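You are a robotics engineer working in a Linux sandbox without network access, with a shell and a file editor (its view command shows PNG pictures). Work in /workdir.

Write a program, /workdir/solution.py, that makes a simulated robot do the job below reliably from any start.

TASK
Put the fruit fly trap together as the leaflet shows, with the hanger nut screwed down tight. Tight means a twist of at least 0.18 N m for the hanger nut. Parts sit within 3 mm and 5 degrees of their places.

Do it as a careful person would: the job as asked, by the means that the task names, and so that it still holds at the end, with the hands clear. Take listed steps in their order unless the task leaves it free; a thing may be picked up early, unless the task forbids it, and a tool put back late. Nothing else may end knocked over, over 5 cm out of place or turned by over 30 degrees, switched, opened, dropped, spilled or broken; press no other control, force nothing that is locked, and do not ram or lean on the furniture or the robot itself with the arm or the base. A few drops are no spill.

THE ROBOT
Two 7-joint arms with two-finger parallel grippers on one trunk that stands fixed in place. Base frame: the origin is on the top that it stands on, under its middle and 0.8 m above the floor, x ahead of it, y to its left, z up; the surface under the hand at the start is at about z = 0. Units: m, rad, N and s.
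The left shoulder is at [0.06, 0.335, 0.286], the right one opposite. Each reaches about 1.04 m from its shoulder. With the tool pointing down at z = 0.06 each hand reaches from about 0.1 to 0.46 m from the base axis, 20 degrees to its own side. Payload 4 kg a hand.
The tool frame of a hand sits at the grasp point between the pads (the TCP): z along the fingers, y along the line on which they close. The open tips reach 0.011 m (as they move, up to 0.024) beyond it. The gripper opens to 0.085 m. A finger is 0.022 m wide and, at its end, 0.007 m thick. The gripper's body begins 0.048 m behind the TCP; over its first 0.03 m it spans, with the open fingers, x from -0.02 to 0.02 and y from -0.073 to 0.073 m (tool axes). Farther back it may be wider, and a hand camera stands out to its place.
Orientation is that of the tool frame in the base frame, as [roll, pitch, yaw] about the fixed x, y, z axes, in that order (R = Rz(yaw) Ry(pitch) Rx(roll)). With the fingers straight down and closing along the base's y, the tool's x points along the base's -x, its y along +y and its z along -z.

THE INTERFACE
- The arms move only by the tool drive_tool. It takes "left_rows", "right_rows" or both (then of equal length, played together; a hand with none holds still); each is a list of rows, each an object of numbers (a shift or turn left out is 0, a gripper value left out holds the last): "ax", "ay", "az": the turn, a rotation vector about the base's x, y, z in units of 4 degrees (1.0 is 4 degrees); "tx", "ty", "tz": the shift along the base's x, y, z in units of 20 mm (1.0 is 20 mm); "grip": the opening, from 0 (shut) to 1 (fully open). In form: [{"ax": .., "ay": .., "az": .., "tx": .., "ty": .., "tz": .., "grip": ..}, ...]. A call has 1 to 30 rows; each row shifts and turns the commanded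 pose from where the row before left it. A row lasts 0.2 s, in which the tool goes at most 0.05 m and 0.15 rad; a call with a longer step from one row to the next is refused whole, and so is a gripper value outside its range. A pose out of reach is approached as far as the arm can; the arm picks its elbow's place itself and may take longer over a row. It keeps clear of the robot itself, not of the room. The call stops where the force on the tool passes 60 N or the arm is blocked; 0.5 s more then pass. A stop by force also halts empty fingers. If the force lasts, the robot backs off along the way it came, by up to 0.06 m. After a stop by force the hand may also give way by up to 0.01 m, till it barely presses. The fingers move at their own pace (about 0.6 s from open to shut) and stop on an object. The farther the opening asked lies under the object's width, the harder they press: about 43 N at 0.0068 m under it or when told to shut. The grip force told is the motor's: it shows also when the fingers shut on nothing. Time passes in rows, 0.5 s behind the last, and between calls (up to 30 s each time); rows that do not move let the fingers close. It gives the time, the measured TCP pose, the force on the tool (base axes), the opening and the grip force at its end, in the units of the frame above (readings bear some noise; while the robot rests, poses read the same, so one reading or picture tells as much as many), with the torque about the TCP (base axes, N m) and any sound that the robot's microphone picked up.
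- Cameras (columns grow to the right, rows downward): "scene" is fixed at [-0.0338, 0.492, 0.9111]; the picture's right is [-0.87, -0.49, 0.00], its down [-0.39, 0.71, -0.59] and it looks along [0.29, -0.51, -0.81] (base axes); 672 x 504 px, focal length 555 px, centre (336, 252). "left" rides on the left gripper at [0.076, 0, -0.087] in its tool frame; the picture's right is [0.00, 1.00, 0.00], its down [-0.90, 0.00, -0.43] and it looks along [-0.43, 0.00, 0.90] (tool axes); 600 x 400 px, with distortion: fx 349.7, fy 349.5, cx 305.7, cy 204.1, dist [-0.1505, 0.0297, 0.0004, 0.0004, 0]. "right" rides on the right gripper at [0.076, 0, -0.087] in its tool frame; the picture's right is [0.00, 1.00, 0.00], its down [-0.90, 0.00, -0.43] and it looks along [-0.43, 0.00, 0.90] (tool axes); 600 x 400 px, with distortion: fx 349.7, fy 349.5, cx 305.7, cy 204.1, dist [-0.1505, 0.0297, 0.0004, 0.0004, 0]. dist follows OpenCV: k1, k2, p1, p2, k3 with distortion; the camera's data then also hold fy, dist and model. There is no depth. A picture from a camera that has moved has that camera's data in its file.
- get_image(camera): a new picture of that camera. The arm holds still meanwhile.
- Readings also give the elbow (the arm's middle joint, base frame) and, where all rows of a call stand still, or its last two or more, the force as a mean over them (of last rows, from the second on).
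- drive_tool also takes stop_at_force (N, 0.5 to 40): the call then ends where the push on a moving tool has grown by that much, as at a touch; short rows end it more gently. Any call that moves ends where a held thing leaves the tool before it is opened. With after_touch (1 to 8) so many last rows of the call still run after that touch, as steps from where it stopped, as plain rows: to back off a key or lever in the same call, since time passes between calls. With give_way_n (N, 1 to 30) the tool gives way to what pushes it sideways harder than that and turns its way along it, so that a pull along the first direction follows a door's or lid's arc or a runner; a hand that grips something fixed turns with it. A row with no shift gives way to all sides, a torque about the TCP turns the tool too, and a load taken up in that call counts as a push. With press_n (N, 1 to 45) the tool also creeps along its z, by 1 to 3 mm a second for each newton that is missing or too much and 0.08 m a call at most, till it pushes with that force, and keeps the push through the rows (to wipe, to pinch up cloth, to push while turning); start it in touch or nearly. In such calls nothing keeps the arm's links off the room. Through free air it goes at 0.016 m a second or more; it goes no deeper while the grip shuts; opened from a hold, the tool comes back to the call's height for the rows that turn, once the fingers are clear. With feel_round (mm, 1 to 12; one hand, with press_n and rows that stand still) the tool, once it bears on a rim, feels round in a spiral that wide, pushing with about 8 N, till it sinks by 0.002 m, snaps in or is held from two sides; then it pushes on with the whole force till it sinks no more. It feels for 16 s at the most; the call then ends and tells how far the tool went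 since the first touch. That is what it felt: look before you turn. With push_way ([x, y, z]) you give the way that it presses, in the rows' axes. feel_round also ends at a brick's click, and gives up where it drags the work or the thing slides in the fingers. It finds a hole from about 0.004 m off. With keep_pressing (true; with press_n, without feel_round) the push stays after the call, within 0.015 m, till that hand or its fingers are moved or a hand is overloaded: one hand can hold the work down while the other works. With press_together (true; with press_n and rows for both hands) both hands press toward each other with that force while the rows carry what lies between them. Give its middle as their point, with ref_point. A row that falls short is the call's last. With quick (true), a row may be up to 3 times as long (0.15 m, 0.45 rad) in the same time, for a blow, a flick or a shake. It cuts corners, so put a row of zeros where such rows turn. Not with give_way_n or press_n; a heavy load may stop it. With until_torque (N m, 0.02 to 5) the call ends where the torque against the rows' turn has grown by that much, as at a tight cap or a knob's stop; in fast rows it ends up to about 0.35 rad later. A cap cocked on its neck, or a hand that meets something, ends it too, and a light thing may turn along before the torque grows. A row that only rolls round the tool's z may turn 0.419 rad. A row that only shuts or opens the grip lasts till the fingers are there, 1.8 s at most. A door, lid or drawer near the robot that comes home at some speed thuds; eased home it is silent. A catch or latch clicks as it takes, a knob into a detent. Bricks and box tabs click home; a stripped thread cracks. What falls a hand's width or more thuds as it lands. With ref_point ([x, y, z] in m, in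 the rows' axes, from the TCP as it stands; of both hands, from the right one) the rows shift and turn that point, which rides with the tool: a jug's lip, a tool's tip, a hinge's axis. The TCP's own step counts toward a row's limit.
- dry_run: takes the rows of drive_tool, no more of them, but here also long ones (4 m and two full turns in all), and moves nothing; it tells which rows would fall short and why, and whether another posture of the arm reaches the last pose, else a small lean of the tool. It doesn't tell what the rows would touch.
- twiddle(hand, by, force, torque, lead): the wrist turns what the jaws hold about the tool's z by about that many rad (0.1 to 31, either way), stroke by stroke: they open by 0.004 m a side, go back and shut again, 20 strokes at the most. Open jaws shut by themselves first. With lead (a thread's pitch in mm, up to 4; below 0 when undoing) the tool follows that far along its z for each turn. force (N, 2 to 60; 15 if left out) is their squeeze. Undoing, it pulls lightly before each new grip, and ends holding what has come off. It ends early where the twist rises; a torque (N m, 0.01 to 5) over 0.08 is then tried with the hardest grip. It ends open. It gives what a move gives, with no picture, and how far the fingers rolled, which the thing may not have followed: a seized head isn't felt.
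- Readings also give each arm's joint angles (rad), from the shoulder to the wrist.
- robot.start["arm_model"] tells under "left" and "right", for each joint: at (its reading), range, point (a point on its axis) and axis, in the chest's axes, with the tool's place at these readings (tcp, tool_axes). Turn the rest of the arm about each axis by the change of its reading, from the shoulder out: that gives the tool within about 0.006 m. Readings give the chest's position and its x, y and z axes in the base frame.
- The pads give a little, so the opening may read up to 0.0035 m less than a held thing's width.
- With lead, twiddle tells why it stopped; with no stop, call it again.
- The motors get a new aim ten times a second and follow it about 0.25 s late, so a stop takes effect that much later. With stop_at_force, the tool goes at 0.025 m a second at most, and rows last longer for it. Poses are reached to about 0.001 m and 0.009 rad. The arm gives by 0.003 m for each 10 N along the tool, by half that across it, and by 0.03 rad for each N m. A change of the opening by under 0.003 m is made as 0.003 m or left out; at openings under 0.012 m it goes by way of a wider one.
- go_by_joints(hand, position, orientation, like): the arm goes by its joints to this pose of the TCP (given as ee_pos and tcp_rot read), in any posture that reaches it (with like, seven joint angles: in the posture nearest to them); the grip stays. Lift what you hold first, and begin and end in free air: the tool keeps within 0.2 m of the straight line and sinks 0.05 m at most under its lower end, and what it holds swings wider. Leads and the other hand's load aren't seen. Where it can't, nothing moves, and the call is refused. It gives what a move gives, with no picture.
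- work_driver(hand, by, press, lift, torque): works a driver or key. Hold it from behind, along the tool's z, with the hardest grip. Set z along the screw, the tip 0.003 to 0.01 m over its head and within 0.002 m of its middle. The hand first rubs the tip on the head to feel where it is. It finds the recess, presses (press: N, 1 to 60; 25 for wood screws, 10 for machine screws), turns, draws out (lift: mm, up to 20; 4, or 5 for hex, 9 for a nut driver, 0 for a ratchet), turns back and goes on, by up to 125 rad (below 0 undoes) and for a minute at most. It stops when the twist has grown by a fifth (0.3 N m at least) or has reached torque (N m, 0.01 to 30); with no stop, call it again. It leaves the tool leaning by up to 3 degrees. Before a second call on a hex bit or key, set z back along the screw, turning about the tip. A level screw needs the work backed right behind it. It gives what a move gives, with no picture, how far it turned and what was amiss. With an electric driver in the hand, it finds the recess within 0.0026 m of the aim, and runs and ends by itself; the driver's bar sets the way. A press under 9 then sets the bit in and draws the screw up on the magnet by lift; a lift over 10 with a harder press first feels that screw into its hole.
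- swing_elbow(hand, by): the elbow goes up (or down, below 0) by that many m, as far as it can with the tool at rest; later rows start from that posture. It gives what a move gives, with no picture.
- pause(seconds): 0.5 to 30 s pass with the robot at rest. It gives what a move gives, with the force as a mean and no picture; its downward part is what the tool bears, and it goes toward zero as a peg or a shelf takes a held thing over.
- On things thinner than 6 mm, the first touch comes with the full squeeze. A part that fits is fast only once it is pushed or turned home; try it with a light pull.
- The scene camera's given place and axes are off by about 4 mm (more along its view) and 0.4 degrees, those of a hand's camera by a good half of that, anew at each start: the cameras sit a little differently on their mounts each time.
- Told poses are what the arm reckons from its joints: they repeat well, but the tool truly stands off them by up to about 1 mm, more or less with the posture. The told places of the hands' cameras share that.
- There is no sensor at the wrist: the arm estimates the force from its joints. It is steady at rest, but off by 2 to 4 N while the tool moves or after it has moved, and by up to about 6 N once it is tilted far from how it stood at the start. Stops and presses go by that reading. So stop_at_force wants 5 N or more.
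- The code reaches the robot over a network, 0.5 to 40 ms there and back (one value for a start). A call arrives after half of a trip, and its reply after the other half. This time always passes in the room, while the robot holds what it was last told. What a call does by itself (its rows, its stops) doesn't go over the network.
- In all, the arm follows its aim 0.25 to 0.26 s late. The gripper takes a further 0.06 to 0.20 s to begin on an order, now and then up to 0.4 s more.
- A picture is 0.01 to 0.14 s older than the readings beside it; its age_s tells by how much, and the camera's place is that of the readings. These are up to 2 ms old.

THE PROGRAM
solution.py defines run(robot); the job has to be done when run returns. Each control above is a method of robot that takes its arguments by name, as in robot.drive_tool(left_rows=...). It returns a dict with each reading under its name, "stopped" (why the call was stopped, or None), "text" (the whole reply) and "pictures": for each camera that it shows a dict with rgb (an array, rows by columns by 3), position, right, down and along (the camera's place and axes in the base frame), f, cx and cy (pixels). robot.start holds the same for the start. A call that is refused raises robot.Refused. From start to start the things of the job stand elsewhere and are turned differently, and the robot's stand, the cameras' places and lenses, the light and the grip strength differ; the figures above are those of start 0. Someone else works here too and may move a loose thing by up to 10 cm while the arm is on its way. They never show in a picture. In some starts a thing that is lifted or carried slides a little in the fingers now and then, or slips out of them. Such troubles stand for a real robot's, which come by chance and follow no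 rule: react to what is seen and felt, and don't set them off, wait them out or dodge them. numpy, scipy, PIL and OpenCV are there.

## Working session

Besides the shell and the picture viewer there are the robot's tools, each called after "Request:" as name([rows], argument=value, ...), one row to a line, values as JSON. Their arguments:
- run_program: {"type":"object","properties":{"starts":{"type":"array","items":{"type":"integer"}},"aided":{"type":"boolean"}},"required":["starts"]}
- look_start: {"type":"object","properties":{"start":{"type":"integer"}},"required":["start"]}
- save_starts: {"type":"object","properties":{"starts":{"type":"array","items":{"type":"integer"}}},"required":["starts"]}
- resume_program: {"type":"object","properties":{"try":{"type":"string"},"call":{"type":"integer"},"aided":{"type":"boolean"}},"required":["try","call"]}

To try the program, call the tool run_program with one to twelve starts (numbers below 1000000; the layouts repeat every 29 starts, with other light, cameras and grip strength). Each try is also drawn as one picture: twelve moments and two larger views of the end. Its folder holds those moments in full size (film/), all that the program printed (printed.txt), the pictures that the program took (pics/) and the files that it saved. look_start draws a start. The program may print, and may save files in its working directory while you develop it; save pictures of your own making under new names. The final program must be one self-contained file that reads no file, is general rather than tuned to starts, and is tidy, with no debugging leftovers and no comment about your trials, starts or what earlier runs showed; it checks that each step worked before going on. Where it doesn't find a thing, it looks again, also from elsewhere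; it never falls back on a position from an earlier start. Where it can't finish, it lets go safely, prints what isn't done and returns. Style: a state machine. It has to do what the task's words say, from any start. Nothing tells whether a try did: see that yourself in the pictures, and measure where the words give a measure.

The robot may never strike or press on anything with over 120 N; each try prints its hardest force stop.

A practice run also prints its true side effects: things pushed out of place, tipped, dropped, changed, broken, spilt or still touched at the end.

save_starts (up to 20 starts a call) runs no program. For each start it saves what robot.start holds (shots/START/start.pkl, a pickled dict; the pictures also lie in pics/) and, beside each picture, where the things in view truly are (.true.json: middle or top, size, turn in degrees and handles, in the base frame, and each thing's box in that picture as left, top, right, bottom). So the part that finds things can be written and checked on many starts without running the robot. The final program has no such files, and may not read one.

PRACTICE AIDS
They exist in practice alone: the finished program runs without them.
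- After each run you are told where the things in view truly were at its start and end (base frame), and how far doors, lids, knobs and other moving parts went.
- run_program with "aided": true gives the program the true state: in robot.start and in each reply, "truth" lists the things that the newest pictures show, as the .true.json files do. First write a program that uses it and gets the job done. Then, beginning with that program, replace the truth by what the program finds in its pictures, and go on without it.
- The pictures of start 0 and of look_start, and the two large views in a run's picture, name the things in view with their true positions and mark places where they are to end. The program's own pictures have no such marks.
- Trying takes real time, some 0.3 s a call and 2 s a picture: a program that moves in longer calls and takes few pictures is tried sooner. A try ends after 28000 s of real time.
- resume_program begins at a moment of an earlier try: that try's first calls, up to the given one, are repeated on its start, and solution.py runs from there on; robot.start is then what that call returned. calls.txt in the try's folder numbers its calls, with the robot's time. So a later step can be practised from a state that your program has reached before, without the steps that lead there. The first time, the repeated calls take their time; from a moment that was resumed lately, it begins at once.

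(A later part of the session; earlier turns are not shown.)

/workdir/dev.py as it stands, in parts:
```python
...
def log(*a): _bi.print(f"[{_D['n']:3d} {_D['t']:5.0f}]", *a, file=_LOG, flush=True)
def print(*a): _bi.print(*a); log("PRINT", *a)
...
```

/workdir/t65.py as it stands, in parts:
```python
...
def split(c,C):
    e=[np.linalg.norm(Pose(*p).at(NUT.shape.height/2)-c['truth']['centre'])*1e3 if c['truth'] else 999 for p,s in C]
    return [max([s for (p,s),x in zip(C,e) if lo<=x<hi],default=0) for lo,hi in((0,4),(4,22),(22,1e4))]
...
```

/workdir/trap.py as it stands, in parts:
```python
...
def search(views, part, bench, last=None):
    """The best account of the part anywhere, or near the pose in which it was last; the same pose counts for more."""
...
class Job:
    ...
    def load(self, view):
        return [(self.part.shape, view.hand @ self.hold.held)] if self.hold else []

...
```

```bash
cd /workdir && cat t41.py | head -30; cat > t78.py <<'EOF'
"""natural slips: when, how high, how far the part went"""
import re,glob,pickle,numpy as np
TN={'sleeve':'trap sleeve'}
for f in sorted(glob.glob('runs/0[23]*/log.txt')):
    if f[5:8]<'025' or f[5:8] in('031','033','034','035','037'): continue
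    L=open(f).read().split('\n')
    for i,l in enumerate(L):
        m=re.search(r'\[ *(\d+) +(\d+)\] PRINT (.*?), (\w+): (.*(left the tool|left the fingers).*)',l)
        if not m: continue
        g=next((x for x in L[i::-1] if ' grip [' in x),''); gm=re.match(r'\[ *(\d+) +(\d+)\].*grip \[([-\d.]+), ([-\d.]+), ([-\d.]+)',g)
        st=next((x for x in L[i::-1] if re.search(r'(drive|go_by).*\[[-\d]',x)),''); sm=re.match(r'\[ *(\d+) +(\d+)\].*?\[([-\d.]+), ([-\d.]+), ([-\d.]+)\] h',st)
        end=None
        for v in sorted(glob.glob(f.replace('log.txt','v*.pkl'))):
            d=pickle.load(open(v,'rb'))
            if d['call']>int(m[1]):
                t=[t for t in d['truth'] or [] if t['name']==TN.get(m[3],m[3])]
                if t: end=t[0]; break
        p=np.array([float(sm[k]) for k in (3,4,5)])
        print(f[5:-8],m[3],m[4],'dt',int(sm[2])-int(gm[2]),'at',p.round(),'->',end and (np.array(end['centre'])*1e3).round(),end and end['tilt'],end and 'dist %.0f'%np.linalg.norm(np.array(end['centre'][:2])*1e3-p[:2]))
EOF
python t78.py
```

```text
"""drops and landings"""
import glob,re,pickle,sys,numpy as np
TN={'sleeve':'trap sleeve'}
for r in sorted(glob.glob('runs/'+sys.argv[1])):
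    L=open(r+'/log.txt').read().split('\n'); V=[(f,pickle.load(open(f,'rb'))) for f in sorted(glob.glob(r+'/v*.pkl'))]; board=V[-1][1]['board']; print(r[5:],board.round(3))
    for i,l in enumerate(L):
        m=re.match(r'\[ *(\d+) +(\d+)\] DROP (.*) (\w+) \[(.*)\]',l)
        if not m: continue
        call,name=int(m.group(1)),m.group(3); at=np.array(eval(m.group(5)))/1e3
        land=next(((f[-7:-4],t) for f,d in V if d['call']>call for t in d['truth'] or [] if t['name']==TN.get(name,name)),None)
        ok=next((int(re.match(r'\[ *\d+ +(\d+)',x).group(1))-int(m.group(2)) for x in L[i:] if f'{name}: in place' in x),None)
        if land: c=np.array(land[1]['centre']); print('   %-8s from rel %s z%.2f -> rel %s z%.3f t%s moved %.0f v%s %s'%(name.split()[-1],(at[:2]-board).round(2),at[2],(c[:2]-board).round(3),c[2],land[1]['tilt'],1e3*np.linalg.norm((c-at)[:2]),land[0],ok or 'FAILED'))
027_start14 lure ring align dt 6 at [ 176. -251.  257.] -> [  94. -278.   16.] 0 dist 87
027_start2 rain shield grasp dt 2 at [302. 311.  89.] -> [296. 317.  33.] 0 dist 8
027_start6 hanger nut set_down dt 7 at [229. 160. 264.] -> [318. 171.  29.] 90 dist 90
027_start8 lure ring align dt 3 at [ 170. -278.  139.] -> [ 211. -277.   30.] 90 dist 41
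027_start8 lure ring align dt 2 at [292.  49. 232.] -> [282.  56.  74.] 0 dist 12
030_start13 hanger nut grasp dt 2 at [ 239. -142.  154.] -> [ 215. -176.   26.] 118 dist 42
030_start17 sleeve align dt 5 at [300.  68. 265.] -> [142. 146.  45.] 90 dist 176
030_start18 rain shield align dt 4 at [262. 298. 264.] -> [259. 301.  33.] 0 dist 4
030_start2 hanger nut set_down dt 12 at [260. 201. 271.] -> [258. 195.  29.] 90 dist 7
030_start5 lure ring grasp dt 1 at [ 210. -152.  129.] -> [ 226. -148.   31.] 180 dist 16
032_start17 lure holder align dt 4 at [ 180. -228.  265.] -> [ 180. -228.   20.] 36 dist 1
032_start52 hanger nut set_down dt 12 at [340. 275. 252.] -> [364. 259.  29.] 90 dist 29
036_start34 lure ring align dt 10 at [ 219. -170.  258.] -> [ 225. -163.   30.] 90 dist 9
036_start34 hanger nut set_down dt 21 at [ 170. -169.  136.] -> [-150. -370. -781.] 0 dist 378
036_start36 hanger nut align dt 4 at [236. -94. 262.] -> [236. -97.  34.] 0 dist 3
036_start37 hanger nut set_down dt 9 at [274. 197. 265.] -> [350. 334.  34.] 0 dist 157
036_start44 lure ring grasp dt 2 at [ 202. -216.  115.] -> [  97. -257.   16.] 0 dist 113
036_start44 rain shield grasp dt 1 at [229. 302. 146.] -> [216. 314.  33.] 0 dist 18
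036_start56 lure holder align dt 8 at [ 219. -209.  260.] -> [ 206. -193.   25.] 0 dist 21
036_start64 lure ring align dt 6 at [ 198. -270.  262.] -> [ 298. -138.  242.] 180 dist 165
036_start64 rain shield align dt 3 at [282. 246. 244.] -> [273. 251.  33.] 0 dist 10
036_start68 rain shield grasp dt 2 at [312. 339. 134.] -> [303. 356.  33.] 0 dist 19
```

```bash
cd /workdir && for s in 64 37 47 36; do echo == $s; awk '/rain shield: in place/{p=1} /STATE thread hanger/{p=0} p' runs/036_start$s/log.txt | grep "search\|PRINT\|STATE\|fit" | grep -v "STATE recover" | cut -c1-135; done; grep -h "search.*hanger" runs/036_start64/log.txt | head -4 | cut -c1-135
```

```text
== 64
[349   681] PRINT rain shield: in place
[349   681] STATE approach hanger nut right 37 cost 0.7 cpu 102 real 1219 board [236.4, 6.5]
[349   681] STATE locate hanger nut right 37 cost 0.7 cpu 102 real 1219 board 
[352   686]   search [70] hanger nut sup 0.37 [85.8, 6.1, 18.4] t0 ERR [-205.2, -374.9, -10.6] tilt 0/90
[355   692]   search [70, 71] hanger nut sup 0.42 [332.4, 105.6, 29.0] t90 ERR [41.4, -275.4, -0.0] tilt 90/90
[358   701]   search [71, 72] hanger nut sup 0.35 [188.0, 9.4, 27.4] t79 ERR [-103.0, -371.6, -1.6] tilt 79/90
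[361   711]   search [72, 73] hanger nut sup 0.34 [204.1, -315.9, 33.4] t0 ERR [-86.9, -696.9, 4.4] tilt 0/90
[364   720]   search [73, 74] hanger nut sup 0.34 [194.1, -394.4, 26.0] t111 ERR [-96.9, -775.4, -3.0] tilt 111/90
[370   736]   search [75] hanger nut sup 0.46 [329.4, 118.1, 37.1] t60 ERR [38.4, -262.9, 8.1] tilt 60/90
[373   745]   search [75, 76] hanger nut sup 0.52 [281.1, 392.3, 28.8] t90 ERR [-9.9, 11.3, -0.2] tilt 90/90
[376   760]   search [76, 77] hanger nut sup 0.52 [281.1, 392.3, 28.8] t90 ERR [-9.9, 11.3, -0.2] tilt 90/90
[379   773]   search [77, 78] hanger nut sup 0.42 [335.8, 311.1, 28.8] t90 ERR [44.8, -69.9, -0.2] tilt 90/90
[379   773] PRINT hanger nut, locate: the hanger nut is not to be seen
[380   781] STATE inspect hanger nut left  cost 0.2 cpu 157 real 1411 board 
[384   785]   fit find_trap [79, 80] moved 0.9 [238.8, 4.1, 15.0] ERR [1.8, -0.9, -0.5] tilt 0/0
[384   785]   fit on_the_rod [79, 80] hanger nut sup 0.16 [238.8, 4.6, 159.8] t0.3 ERR [-52.3, -376.3, 149.2] tilt 0/90
[384   785] PRINT hanger nut, inspect: it is not on the trap
[385   788] STATE approach hanger nut left  cost 0.2 cpu 159 real 1421 board [236.4, 6.5]
[385   788] STATE locate hanger nut left  cost 0.2 cpu 159 real 1421 board 
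[388   791]   search [81] hanger nut sup 0.38 [295.7, 132.2, 28.8] t90 ERR [4.7, -248.8, -0.2] tilt 90/90
[392   799]   search [81, 82] hanger nut sup 0.53 [332.8, 147.6, 24.4] t115 ERR [41.8, -233.4, -4.6] tilt 115/90
[396   822]   search [82, 83] hanger nut sup 0.70 [292.0, 380.2, 28.8] t90 ERR [1.0, -0.8, -0.2] tilt 90/90
[396   822] STATE approach hanger nut left  cost 1.1 cpu 173 real 1474 board [236.4, 6.5]
[408   861]   search [84, 85] hanger nut sup 0.84 [291.4, 380.6, 28.6] t90 ERR [0.4, -0.4, -0.4] tilt 90/90
[408   861] STATE grasp hanger nut right 105 cost 9.3 cpu 186 real 1527 board 
[413   880]   fit grasp [86] hanger nut sup 0.46 [294.9, 362.6, 28.2] d [0.1, 0.1, -0.5] t89.9 ERR [0.5, -0.3, -0.8] tilt 90/90 
[415   883] STATE set_down hanger nut right 105 cost 9.3 cpu 186 real 1549 board 
[416   883]   fit in_the_hand [87] hanger nut sup 0.80 [298.6, 349.1, 127.3] t90.2 ERR [1.2, -0.8, -1.7] tilt 90/90
[421   904]   fit in_the_hand [88] hanger nut sup 0.83 [245.2, 155.4, 129.5] t89.7 ERR [1.8, -0.4, -1.5] tilt 90/90
[427   916] STATE approach hanger nut right 105 cost 8.2 cpu 194 real 1624 board [236.4, 6.5]
[438   939]   search [89, 90] hanger nut sup 0.91 [211.8, 156.4, 28.8] t90 ERR [0.8, -0.6, -0.2] tilt 90/90
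[438   939] STATE grasp hanger nut right -35 cost 4.4 cpu 201 real 1655 board 
[443   955]   fit grasp [91] hanger nut sup 0.63 [230.5, 156.0, 28.9] d [0.3, -0.4, 0.0] t89.9 ERR [1.1, -1.0, -0.1] tilt 90/90 
[445   959] STATE set_down hanger nut right -35 cost 4.4 cpu 201 real 1676 board 
[446   959]   fit in_the_hand [92] hanger nut sup 0.87 [185.6, 155.7, 128.5] t89.7 ERR [1.2, -0.3, -0.4] tilt 90/90
[451   978]   fit in_the_hand [93] hanger nut sup 0.85 [216.4, -143.1, 116.3] t0.4 ERR [-1.4, -0.1, -1.3] tilt 0/0
[457   989] STATE approach hanger nut right -35 cost 1.5 cpu 205 real 1737 board [236.4, 6.5]
[470  1018]   search [94, 95] hanger nut sup 0.99 [189.5, -143.8, 33.3] t0 ERR [0.5, -0.8, -0.7] tilt 0/0
[470  1018] STATE grasp hanger nut left 0 cost 0.2 cpu 211 real 1773 board 
[475  1031]   fit grasp [96] hanger nut sup 0.70 [188.9, -144.1, 14.8] d [-0.6, -0.4, -0.1] t0.2 ERR [-0.1, -1.1, -0.8] tilt 0/0 
[477  1034] STATE align hanger nut left 0 cost 0.2 cpu 211 real 1790 board 
[482  1040]   fit find_trap [97, 98] moved 0.2 [238.7, 4.3, 15.0] ERR [1.7, -0.7, -0.5] tilt 0/0
== 37
[293   605] PRINT rain shield: in place
[293   605] STATE approach hanger nut right 37 cost 0.2 cpu 116 real 1192 board [287.2, 54.3]
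[301   627]   search [62, 63] hanger nut sup 0.78 [342.7, 321.1, 28.8] t90 ERR [-0.3, -0.9, -0.2] tilt 90/90
[301   627] STATE grasp hanger nut right 105 cost 8.5 cpu 127 real 1243 board 
[306   645]   fit grasp [64] hanger nut sup 0.56 [327.2, 313.2, 29.0] d [1.0, 0.1, 0.1] t90.2 ERR [0.8, -0.8, -0.0] tilt 90/90 
[308   648] STATE set_down hanger nut right 105 cost 8.5 cpu 127 real 1263 board 
[309   648]   fit in_the_hand [65] hanger nut sup 0.64 [313.7, 306.4, 128.2] t89.9 ERR [0.3, -0.6, -0.8] tilt 90/90
[314   662]   fit in_the_hand [66] hanger nut sup 0.62 [209.1, 187.9, 126.3] t88.8 ERR [-0.0, -0.9, -1.3] tilt 89/88
[320   674] STATE approach hanger nut right 105 cost 8.0 cpu 131 real 1319 board [287.2, 54.3]
[333   702]   search [67, 68] hanger nut sup 0.98 [236.5, 203.2, 28.2] t90 ERR [-1.5, -0.8, -0.8] tilt 90/90
[333   702] STATE grasp hanger nut left 55 cost 4.1 cpu 138 real 1354 board 
[338   716]   fit grasp [69] hanger nut sup 0.64 [218.3, 192.7, 27.9] d [-2.3, -1.3, -0.3] t90.0 ERR [-3.8, -2.1, -1.1] tilt 90/90 
[341   721] STATE set_down hanger nut left 55 cost 4.1 cpu 138 real 1374 board 
[342   721]   fit in_the_hand [70] hanger nut sup 0.47 [244.6, 208.5, 128.2] t88.9 ERR [-3.4, -2.3, -0.4] tilt 89/90
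[345   729] PRINT hanger nut, set_down: the left arm was stopped: stopped (left hand): the held thing left the tool; the commanded pose
[347   731] STATE locate hanger nut left 55 cost 1.7 cpu 140 real 1392 board 
[350   734]   search [71] hanger nut sup 0.41 [353.6, 326.1, 33.4] t0 ERR [3.6, -7.9, -0.6] tilt 0/0
[353   740]   search [71, 72] hanger nut sup 0.41 [353.6, 326.1, 33.4] t0 ERR [3.6, -7.9, -0.6] tilt 0/0
[356   749]   search [72, 73] hanger nut sup 0.35 [348.6, 476.2, 18.4] t0 ERR [-1.4, 142.2, -15.6] tilt 0/0
[359   755]   search [73, 74] hanger nut sup 0.35 [308.8, 418.8, 27.3] t92 ERR [-41.2, 84.8, -6.7] tilt 92/0
[362   764]   search [74, 75] hanger nut sup 0.35 [232.9, 414.0, 28.5] t88 ERR [-117.1, 80.0, -5.5] tilt 88/0
[368   786]   search [76] hanger nut sup 0.44 [371.9, -30.7, 32.5] t17 ERR [21.9, -364.7, -1.5] tilt 17/0
[374   799]   search [77, 78] hanger nut sup 0.40 [371.9, -220.9, 33.1] t17 ERR [21.9, -554.9, -0.9] tilt 17/0
[377   807]   search [78, 79] hanger nut sup 0.26 [100.9, -285.0, 13.8] t90 ERR [-249.1, -619.0, -20.2] tilt 90/0
[377   807] PRINT hanger nut, locate: the hanger nut is not to be seen
[379   814] STATE inspect hanger nut right  cost 0.0 cpu 179 real 1535 board 
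[384   819]   fit find_trap [80, 81] moved 0.3 [285.2, 53.1, 15.0] ERR [0.2, -0.9, 0.5] tilt 0/0
[384   819]   fit on_the_rod [80, 81] hanger nut sup 0.15 [285.3, 52.9, 159.7] t0.2 ERR [-64.7, -281.2, 144.1] tilt 0/0
[384   819] PRINT hanger nut, inspect: it is not on the trap
[385   822] STATE approach hanger nut right  cost 0.0 cpu 182 real 1546 board [287.2, 54.3]
[385   822] STATE locate hanger nut right  cost 0.0 cpu 182 real 1546 board 
[388   832]   search [82] hanger nut sup 0.56 [375.1, 349.3, 20.9] t119 ERR [25.1, 15.3, -13.1] tilt 119/0
[388   832] STATE approach hanger nut right  cost 0.3 cpu 189 real 1563 board [287.2, 54.3]
[394   860]   search [83, 84] hanger nut sup 0.76 [348.7, 333.2, 33.8] t0 ERR [-1.3, -0.8, -0.2] tilt 0/0
[406   898]   search [85, 86] hanger nut sup 0.59 [348.4, 333.5, 33.3] t0 ERR [-1.6, -0.5, -0.7] tilt 0/0
[406   898] STATE grasp hanger nut left 0 cost 1.0 cpu 214 real 1657 board 
[411   919]   fit grasp [87] hanger nut sup 0.51 [349.3, 334.2, 14.4] d [0.9, 0.7, -0.5] t0.3 ERR [-0.7, 0.1, -1.2] tilt 0/0 
[413   922] STATE align hanger nut left 0 cost 1.0 cpu 214 real 1682 board 
[418   929]   fit find_trap [88, 89] moved 0.7 [284.8, 53.7, 15.0] ERR [-0.2, -0.3, 0.5] tilt 0/0
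== 47
[317   665] PRINT rain shield: in place
[317   665] STATE approach hanger nut left 37 cost 0.5 cpu 102 real 1211 board [234.5, 56.5]
[317   665] STATE locate hanger nut left 37 cost 0.5 cpu 102 real 1211 board 
[320   670]   search [67] hanger nut sup 0.45 [215.9, 280.2, 28.9] t90 ERR [64.9, -129.8, -0.1] tilt 90/90
[323   678]   search [67, 68] hanger nut sup 0.44 [285.1, 291.7, 33.0] t93 ERR [134.1, -118.3, 4.0] tilt 93/90
[326   692]   search [68, 69] hanger nut sup 0.71 [150.4, 409.7, 28.8] t90 ERR [-0.6, -0.3, -0.2] tilt 90/90
[326   692] STATE approach hanger nut left  cost 0.6 cpu 124 real 1271 board [234.5, 56.5]
[335   724]   search [70, 71] hanger nut sup 0.92 [150.8, 409.4, 28.7] t90 ERR [-0.2, -0.6, -0.3] tilt 90/90
[348   767]   search [72, 73] hanger nut sup 0.92 [150.3, 410.3, 28.4] t90 ERR [-0.7, 0.3, -0.6] tilt 90/90
[348   767] STATE grasp hanger nut right -90 cost 15.7 cpu 145 real 1378 board 
[353   786]   fit grasp [74] hanger nut sup 0.63 [166.1, 419.1, 28.2] d [-0.4, 0.1, -0.2] t89.9 ERR [-1.1, 0.3, -0.8] tilt 90/90 
[355   789] STATE set_down hanger nut right -90 cost 15.7 cpu 145 real 1400 board 
[356   789]   fit in_the_hand [75] hanger nut sup 0.91 [175.7, 400.5, 127.8] t89.3 ERR [-1.4, -0.4, -1.0] tilt 89/90
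[361   807]   fit in_the_hand [76] hanger nut sup 0.86 [201.1, -89.0, 128.1] t89.8 ERR [-1.7, -0.9, -0.8] tilt 90/91
[367   819] STATE approach hanger nut right -90 cost 10.0 cpu 152 real 1463 board [234.5, 56.5]
[373   837] PRINT hanger nut, approach: the left arm fell short of its goal
[374   837] STATE locate hanger nut left -35 cost 5.4 cpu 152 real 1481 board 
[378   846]   search [77] hanger nut sup 0.38 [325.7, -26.6, 33.4] t0 ERR [140.7, 66.4, 4.4] tilt 0/90
[381   853]   search [77, 78] hanger nut sup 0.46 [332.1, 265.8, 28.8] t90 ERR [147.1, 358.8, -0.2] tilt 90/90
[384   862]   search [78, 79] hanger nut sup 0.40 [331.5, 433.9, 28.8] t90 ERR [146.5, 526.9, -0.2] tilt 90/90
[387   876]   search [79, 80] hanger nut sup 0.61 [186.2, -81.0, 29.7] t79 ERR [1.2, 12.0, 0.7] tilt 79/90
[387   876] STATE approach hanger nut left  cost 0.1 cpu 174 real 1540 board [234.5, 56.5]
[396   900]   search [81, 82] hanger nut sup 0.68 [184.5, -92.8, 28.4] t90 ERR [-0.5, 0.2, -0.6] tilt 90/90
[396   900] STATE grasp hanger nut left 64 cost 4.8 cpu 187 real 1581 board 
[401   921]   fit grasp [83] hanger nut sup 0.63 [203.0, -87.3, 28.3] d [0.7, 0.7, -0.1] t89.9 ERR [0.2, 0.9, -0.7] tilt 90/90 
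[403   924] STATE set_down hanger nut left 64 cost 4.8 cpu 187 real 1604 board 
[404   924]   fit in_the_hand [84] hanger nut sup 0.58 [180.2, -92.7, 128.2] t88.3 ERR [0.5, 0.4, -0.2] tilt 88/90
[410   942]   fit in_the_hand [85] hanger nut sup 0.72 [184.4, -166.9, 116.4] t0.1 ERR [-1.5, -0.9, -1.2] tilt 0/2
[416   955] STATE approach hanger nut left 64 cost 1.3 cpu 192 real 1672 board [234.5, 56.5]
[425   970]   search [86, 87] hanger nut sup 0.89 [233.0, -167.3, 33.2] t0 ERR [-1.0, -0.3, -0.8] tilt 0/0
[425   970] STATE grasp hanger nut left 0 cost 0.2 cpu 201 real 1697 board 
[430   987]   fit grasp [88] hanger nut sup 0.54 [232.3, -167.4, 14.4] d [-0.7, -0.1, -0.4] t0.1 ERR [-1.6, -0.4, -1.2] tilt 0/0 
[432   990] STATE align hanger nut left 0 cost 0.2 cpu 201 real 1717 board 
[437   996]   fit find_trap [89, 90] moved 0.5 [235.1, 53.3, 15.0] ERR [0.1, -0.7, -0.5] tilt 0/0
== 36
[307   611] PRINT rain shield: in place
[307   611] STATE approach hanger nut right 37 cost 0.2 cpu 101 real 1151 board [285.9, 56.6]
[307   611] STATE locate hanger nut right 37 cost 0.2 cpu 101 real 1151 board 
[310   615]   search [67] hanger nut sup 0.50 [378.8, 198.4, 28.9] t90 ERR [94.8, -209.6, -0.1] tilt 90/90
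[313   622]   search [67, 68] hanger nut sup 0.58 [374.5, 155.3, 30.8] t108 ERR [90.5, -252.7, 1.8] tilt 108/90
[313   622] STATE approach hanger nut right  cost 0.1 cpu 115 real 1178 board [285.9, 56.6]
[321   645]   search [69, 70] hanger nut sup 0.43 [364.1, 264.7, 46.3] t96 ERR [80.1, -143.3, 17.3] tilt 96/90
[328   676]   search [71, 72] hanger nut sup 0.36 [317.5, 102.0, 21.6] t128 ERR [33.5, -306.0, -7.4] tilt 128/90
[328   676] PRINT hanger nut, approach: it is not where it was seen
[329   685] STATE locate hanger nut right  cost 0.3 cpu 139 real 1285 board 
[332   688]   search [73] hanger nut sup 0.70 [284.9, 408.1, 28.7] t90 ERR [0.9, 0.1, -0.3] tilt 90/90
[332   688] STATE approach hanger nut right  cost 0.2 cpu 143 real 1296 board [285.9, 56.6]
[343   718]   search [74, 75] hanger nut sup 0.67 [284.5, 408.9, 28.8] t90 ERR [0.5, 0.9, -0.2] tilt 90/90
[343   718] STATE grasp hanger nut left 90 cost 8.4 cpu 154 real 1340 board 
[348   735]   fit grasp [76] hanger nut sup 0.46 [277.3, 392.2, 28.9] d [0.1, 0.2, 0.2] t89.9 ERR [0.6, 1.1, -0.0] tilt 90/90 
[350   738] STATE set_down hanger nut left 90 cost 8.4 cpu 154 real 1361 board 
[351   738]   fit in_the_hand [77] hanger nut sup 0.58 [290.4, 387.2, 128.6] t90.6 ERR [-0.3, 1.1, -0.6] tilt 91/91
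[356   758]   fit in_the_hand [78] hanger nut sup 0.70 [275.8, -183.6, 129.2] t89.9 ERR [-0.2, 1.4, -0.8] tilt 90/90
[362   770] STATE approach hanger nut left 90 cost 8.3 cpu 162 real 1438 board [285.9, 56.6]
[374   797]   search [79, 80] hanger nut sup 1.09 [285.9, -168.9, 28.8] t90 ERR [0.9, 1.1, -0.2] tilt 90/90
[374   797] STATE grasp hanger nut right 64 cost 4.0 cpu 170 real 1476 board 
[379   812]   fit grasp [81] hanger nut sup 0.66 [275.7, -185.3, 28.6] d [-0.9, -0.5, -0.2] t90.0 ERR [-0.1, 0.6, -0.4] tilt 90/90 
[381   815] STATE set_down hanger nut right 64 cost 4.0 cpu 170 real 1496 board 
[382   815]   fit in_the_hand [82] hanger nut sup 0.70 [287.2, -164.7, 128.4] t89.9 ERR [-0.6, 0.2, -0.6] tilt 90/90
[388   835]   fit in_the_hand [83] hanger nut sup 0.73 [261.0, -135.0, 116.2] t0.3 ERR [0.1, 1.1, -0.4] tilt 0/1
[394   847] STATE approach hanger nut right 64 cost 2.2 cpu 174 real 1560 board [285.9, 56.6]
[406   871]   search [84, 85] hanger nut sup 0.69 [236.3, -94.8, 33.2] t0 ERR [0.3, 1.2, -0.8] tilt 0/0
[406   871] STATE grasp hanger nut left 0 cost 0.1 cpu 183 real 1593 board 
[411   887]   fit grasp [86] hanger nut sup 0.57 [236.5, -93.9, 14.3] d [0.2, 0.9, -0.5] t0.1 ERR [0.4, 2.1, -1.3] tilt 0/0 
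[413   890] STATE align hanger nut left 0 cost 0.1 cpu 183 real 1612 board 
[414   892] PRINT hanger nut, align: the left arm was stopped: stopped in row 5 (left hand): the held thing left the tool; the commande
[416   894] STATE locate hanger nut left 0 cost 0.0 cpu 183 real 1617 board 
[419   902]   search [87] hanger nut sup 0.60 [242.2, -83.8, 37.9] t53 ERR [6.2, 13.2, 3.9] tilt 53/0
[419   902] STATE approach hanger nut left  cost 0.3 cpu 187 real 1628 board [285.9, 56.6]
[427   928]   search [88, 89] hanger nut sup 0.63 [236.6, -96.6, 33.3] t0 ERR [0.6, 0.4, -0.7] tilt 0/0
[436   953]   search [90, 91] hanger nut sup 0.68 [236.3, -95.8, 33.2] t0 ERR [0.3, 1.2, -0.8] tilt 0/0
[436   953] STATE grasp hanger nut left 0 cost 0.1 cpu 204 real 1704 board 
[441   970]   fit grasp [92] hanger nut sup 0.58 [236.6, -95.1, 14.5] d [0.3, 0.7, -0.4] t0.2 ERR [0.5, 1.9, -1.1] tilt 0/0 
[443   973] STATE align hanger nut left 0 cost 0.1 cpu 204 real 1724 board 
[449   981]   fit find_trap [93, 94] moved 0.6 [286.0, 57.3, 15.0] ERR [1.0, 1.3, 0.5] tilt 0/0
[ 55   129]   search [6, 7] hanger nut sup 0.54 [328.7, 142.6, 28.9] t90 ERR [40.7, -237.4, -0.1] tilt 90/90
[ 55   129]   search [12, 13] hanger nut sup 0.45 [331.9, 98.9, 28.9] t90 ERR [43.9, -281.1, -0.1] tilt 90/90
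[352   686]   search [70] hanger nut sup 0.37 [85.8, 6.1, 18.4] t0 ERR [-205.2, -374.9, -10.6] tilt 0/90
[355   692]   search [70, 71] hanger nut sup 0.42 [332.4, 105.6, 29.0] t90 ERR [41.4, -275.4, -0.0] tilt 90/90
```

```bash
cd /workdir; cat build.sh; wc -l src/*.py; ls runs | tail -20
```

```text
cat src/*.py > trap.py
cat trap.py dev.py $1 > solution.py
   93 src/a_geometry.py
  190 src/b_shapes.py
  159 src/c_vision.py
  247 src/d_find.py
  197 src/e_arm.py
  122 src/f_bench.py
  197 src/g_plan.py
  476 src/h_job.py
 1681 total
032_start52
033_start35
034_start35
035_start35
036_start31
036_start32
036_start34
036_start36
036_start37
036_start44
036_start47
036_start48
036_start51
036_start56
036_start64
036_start68
037_start18
037_start19
037_start3
037_start32
```

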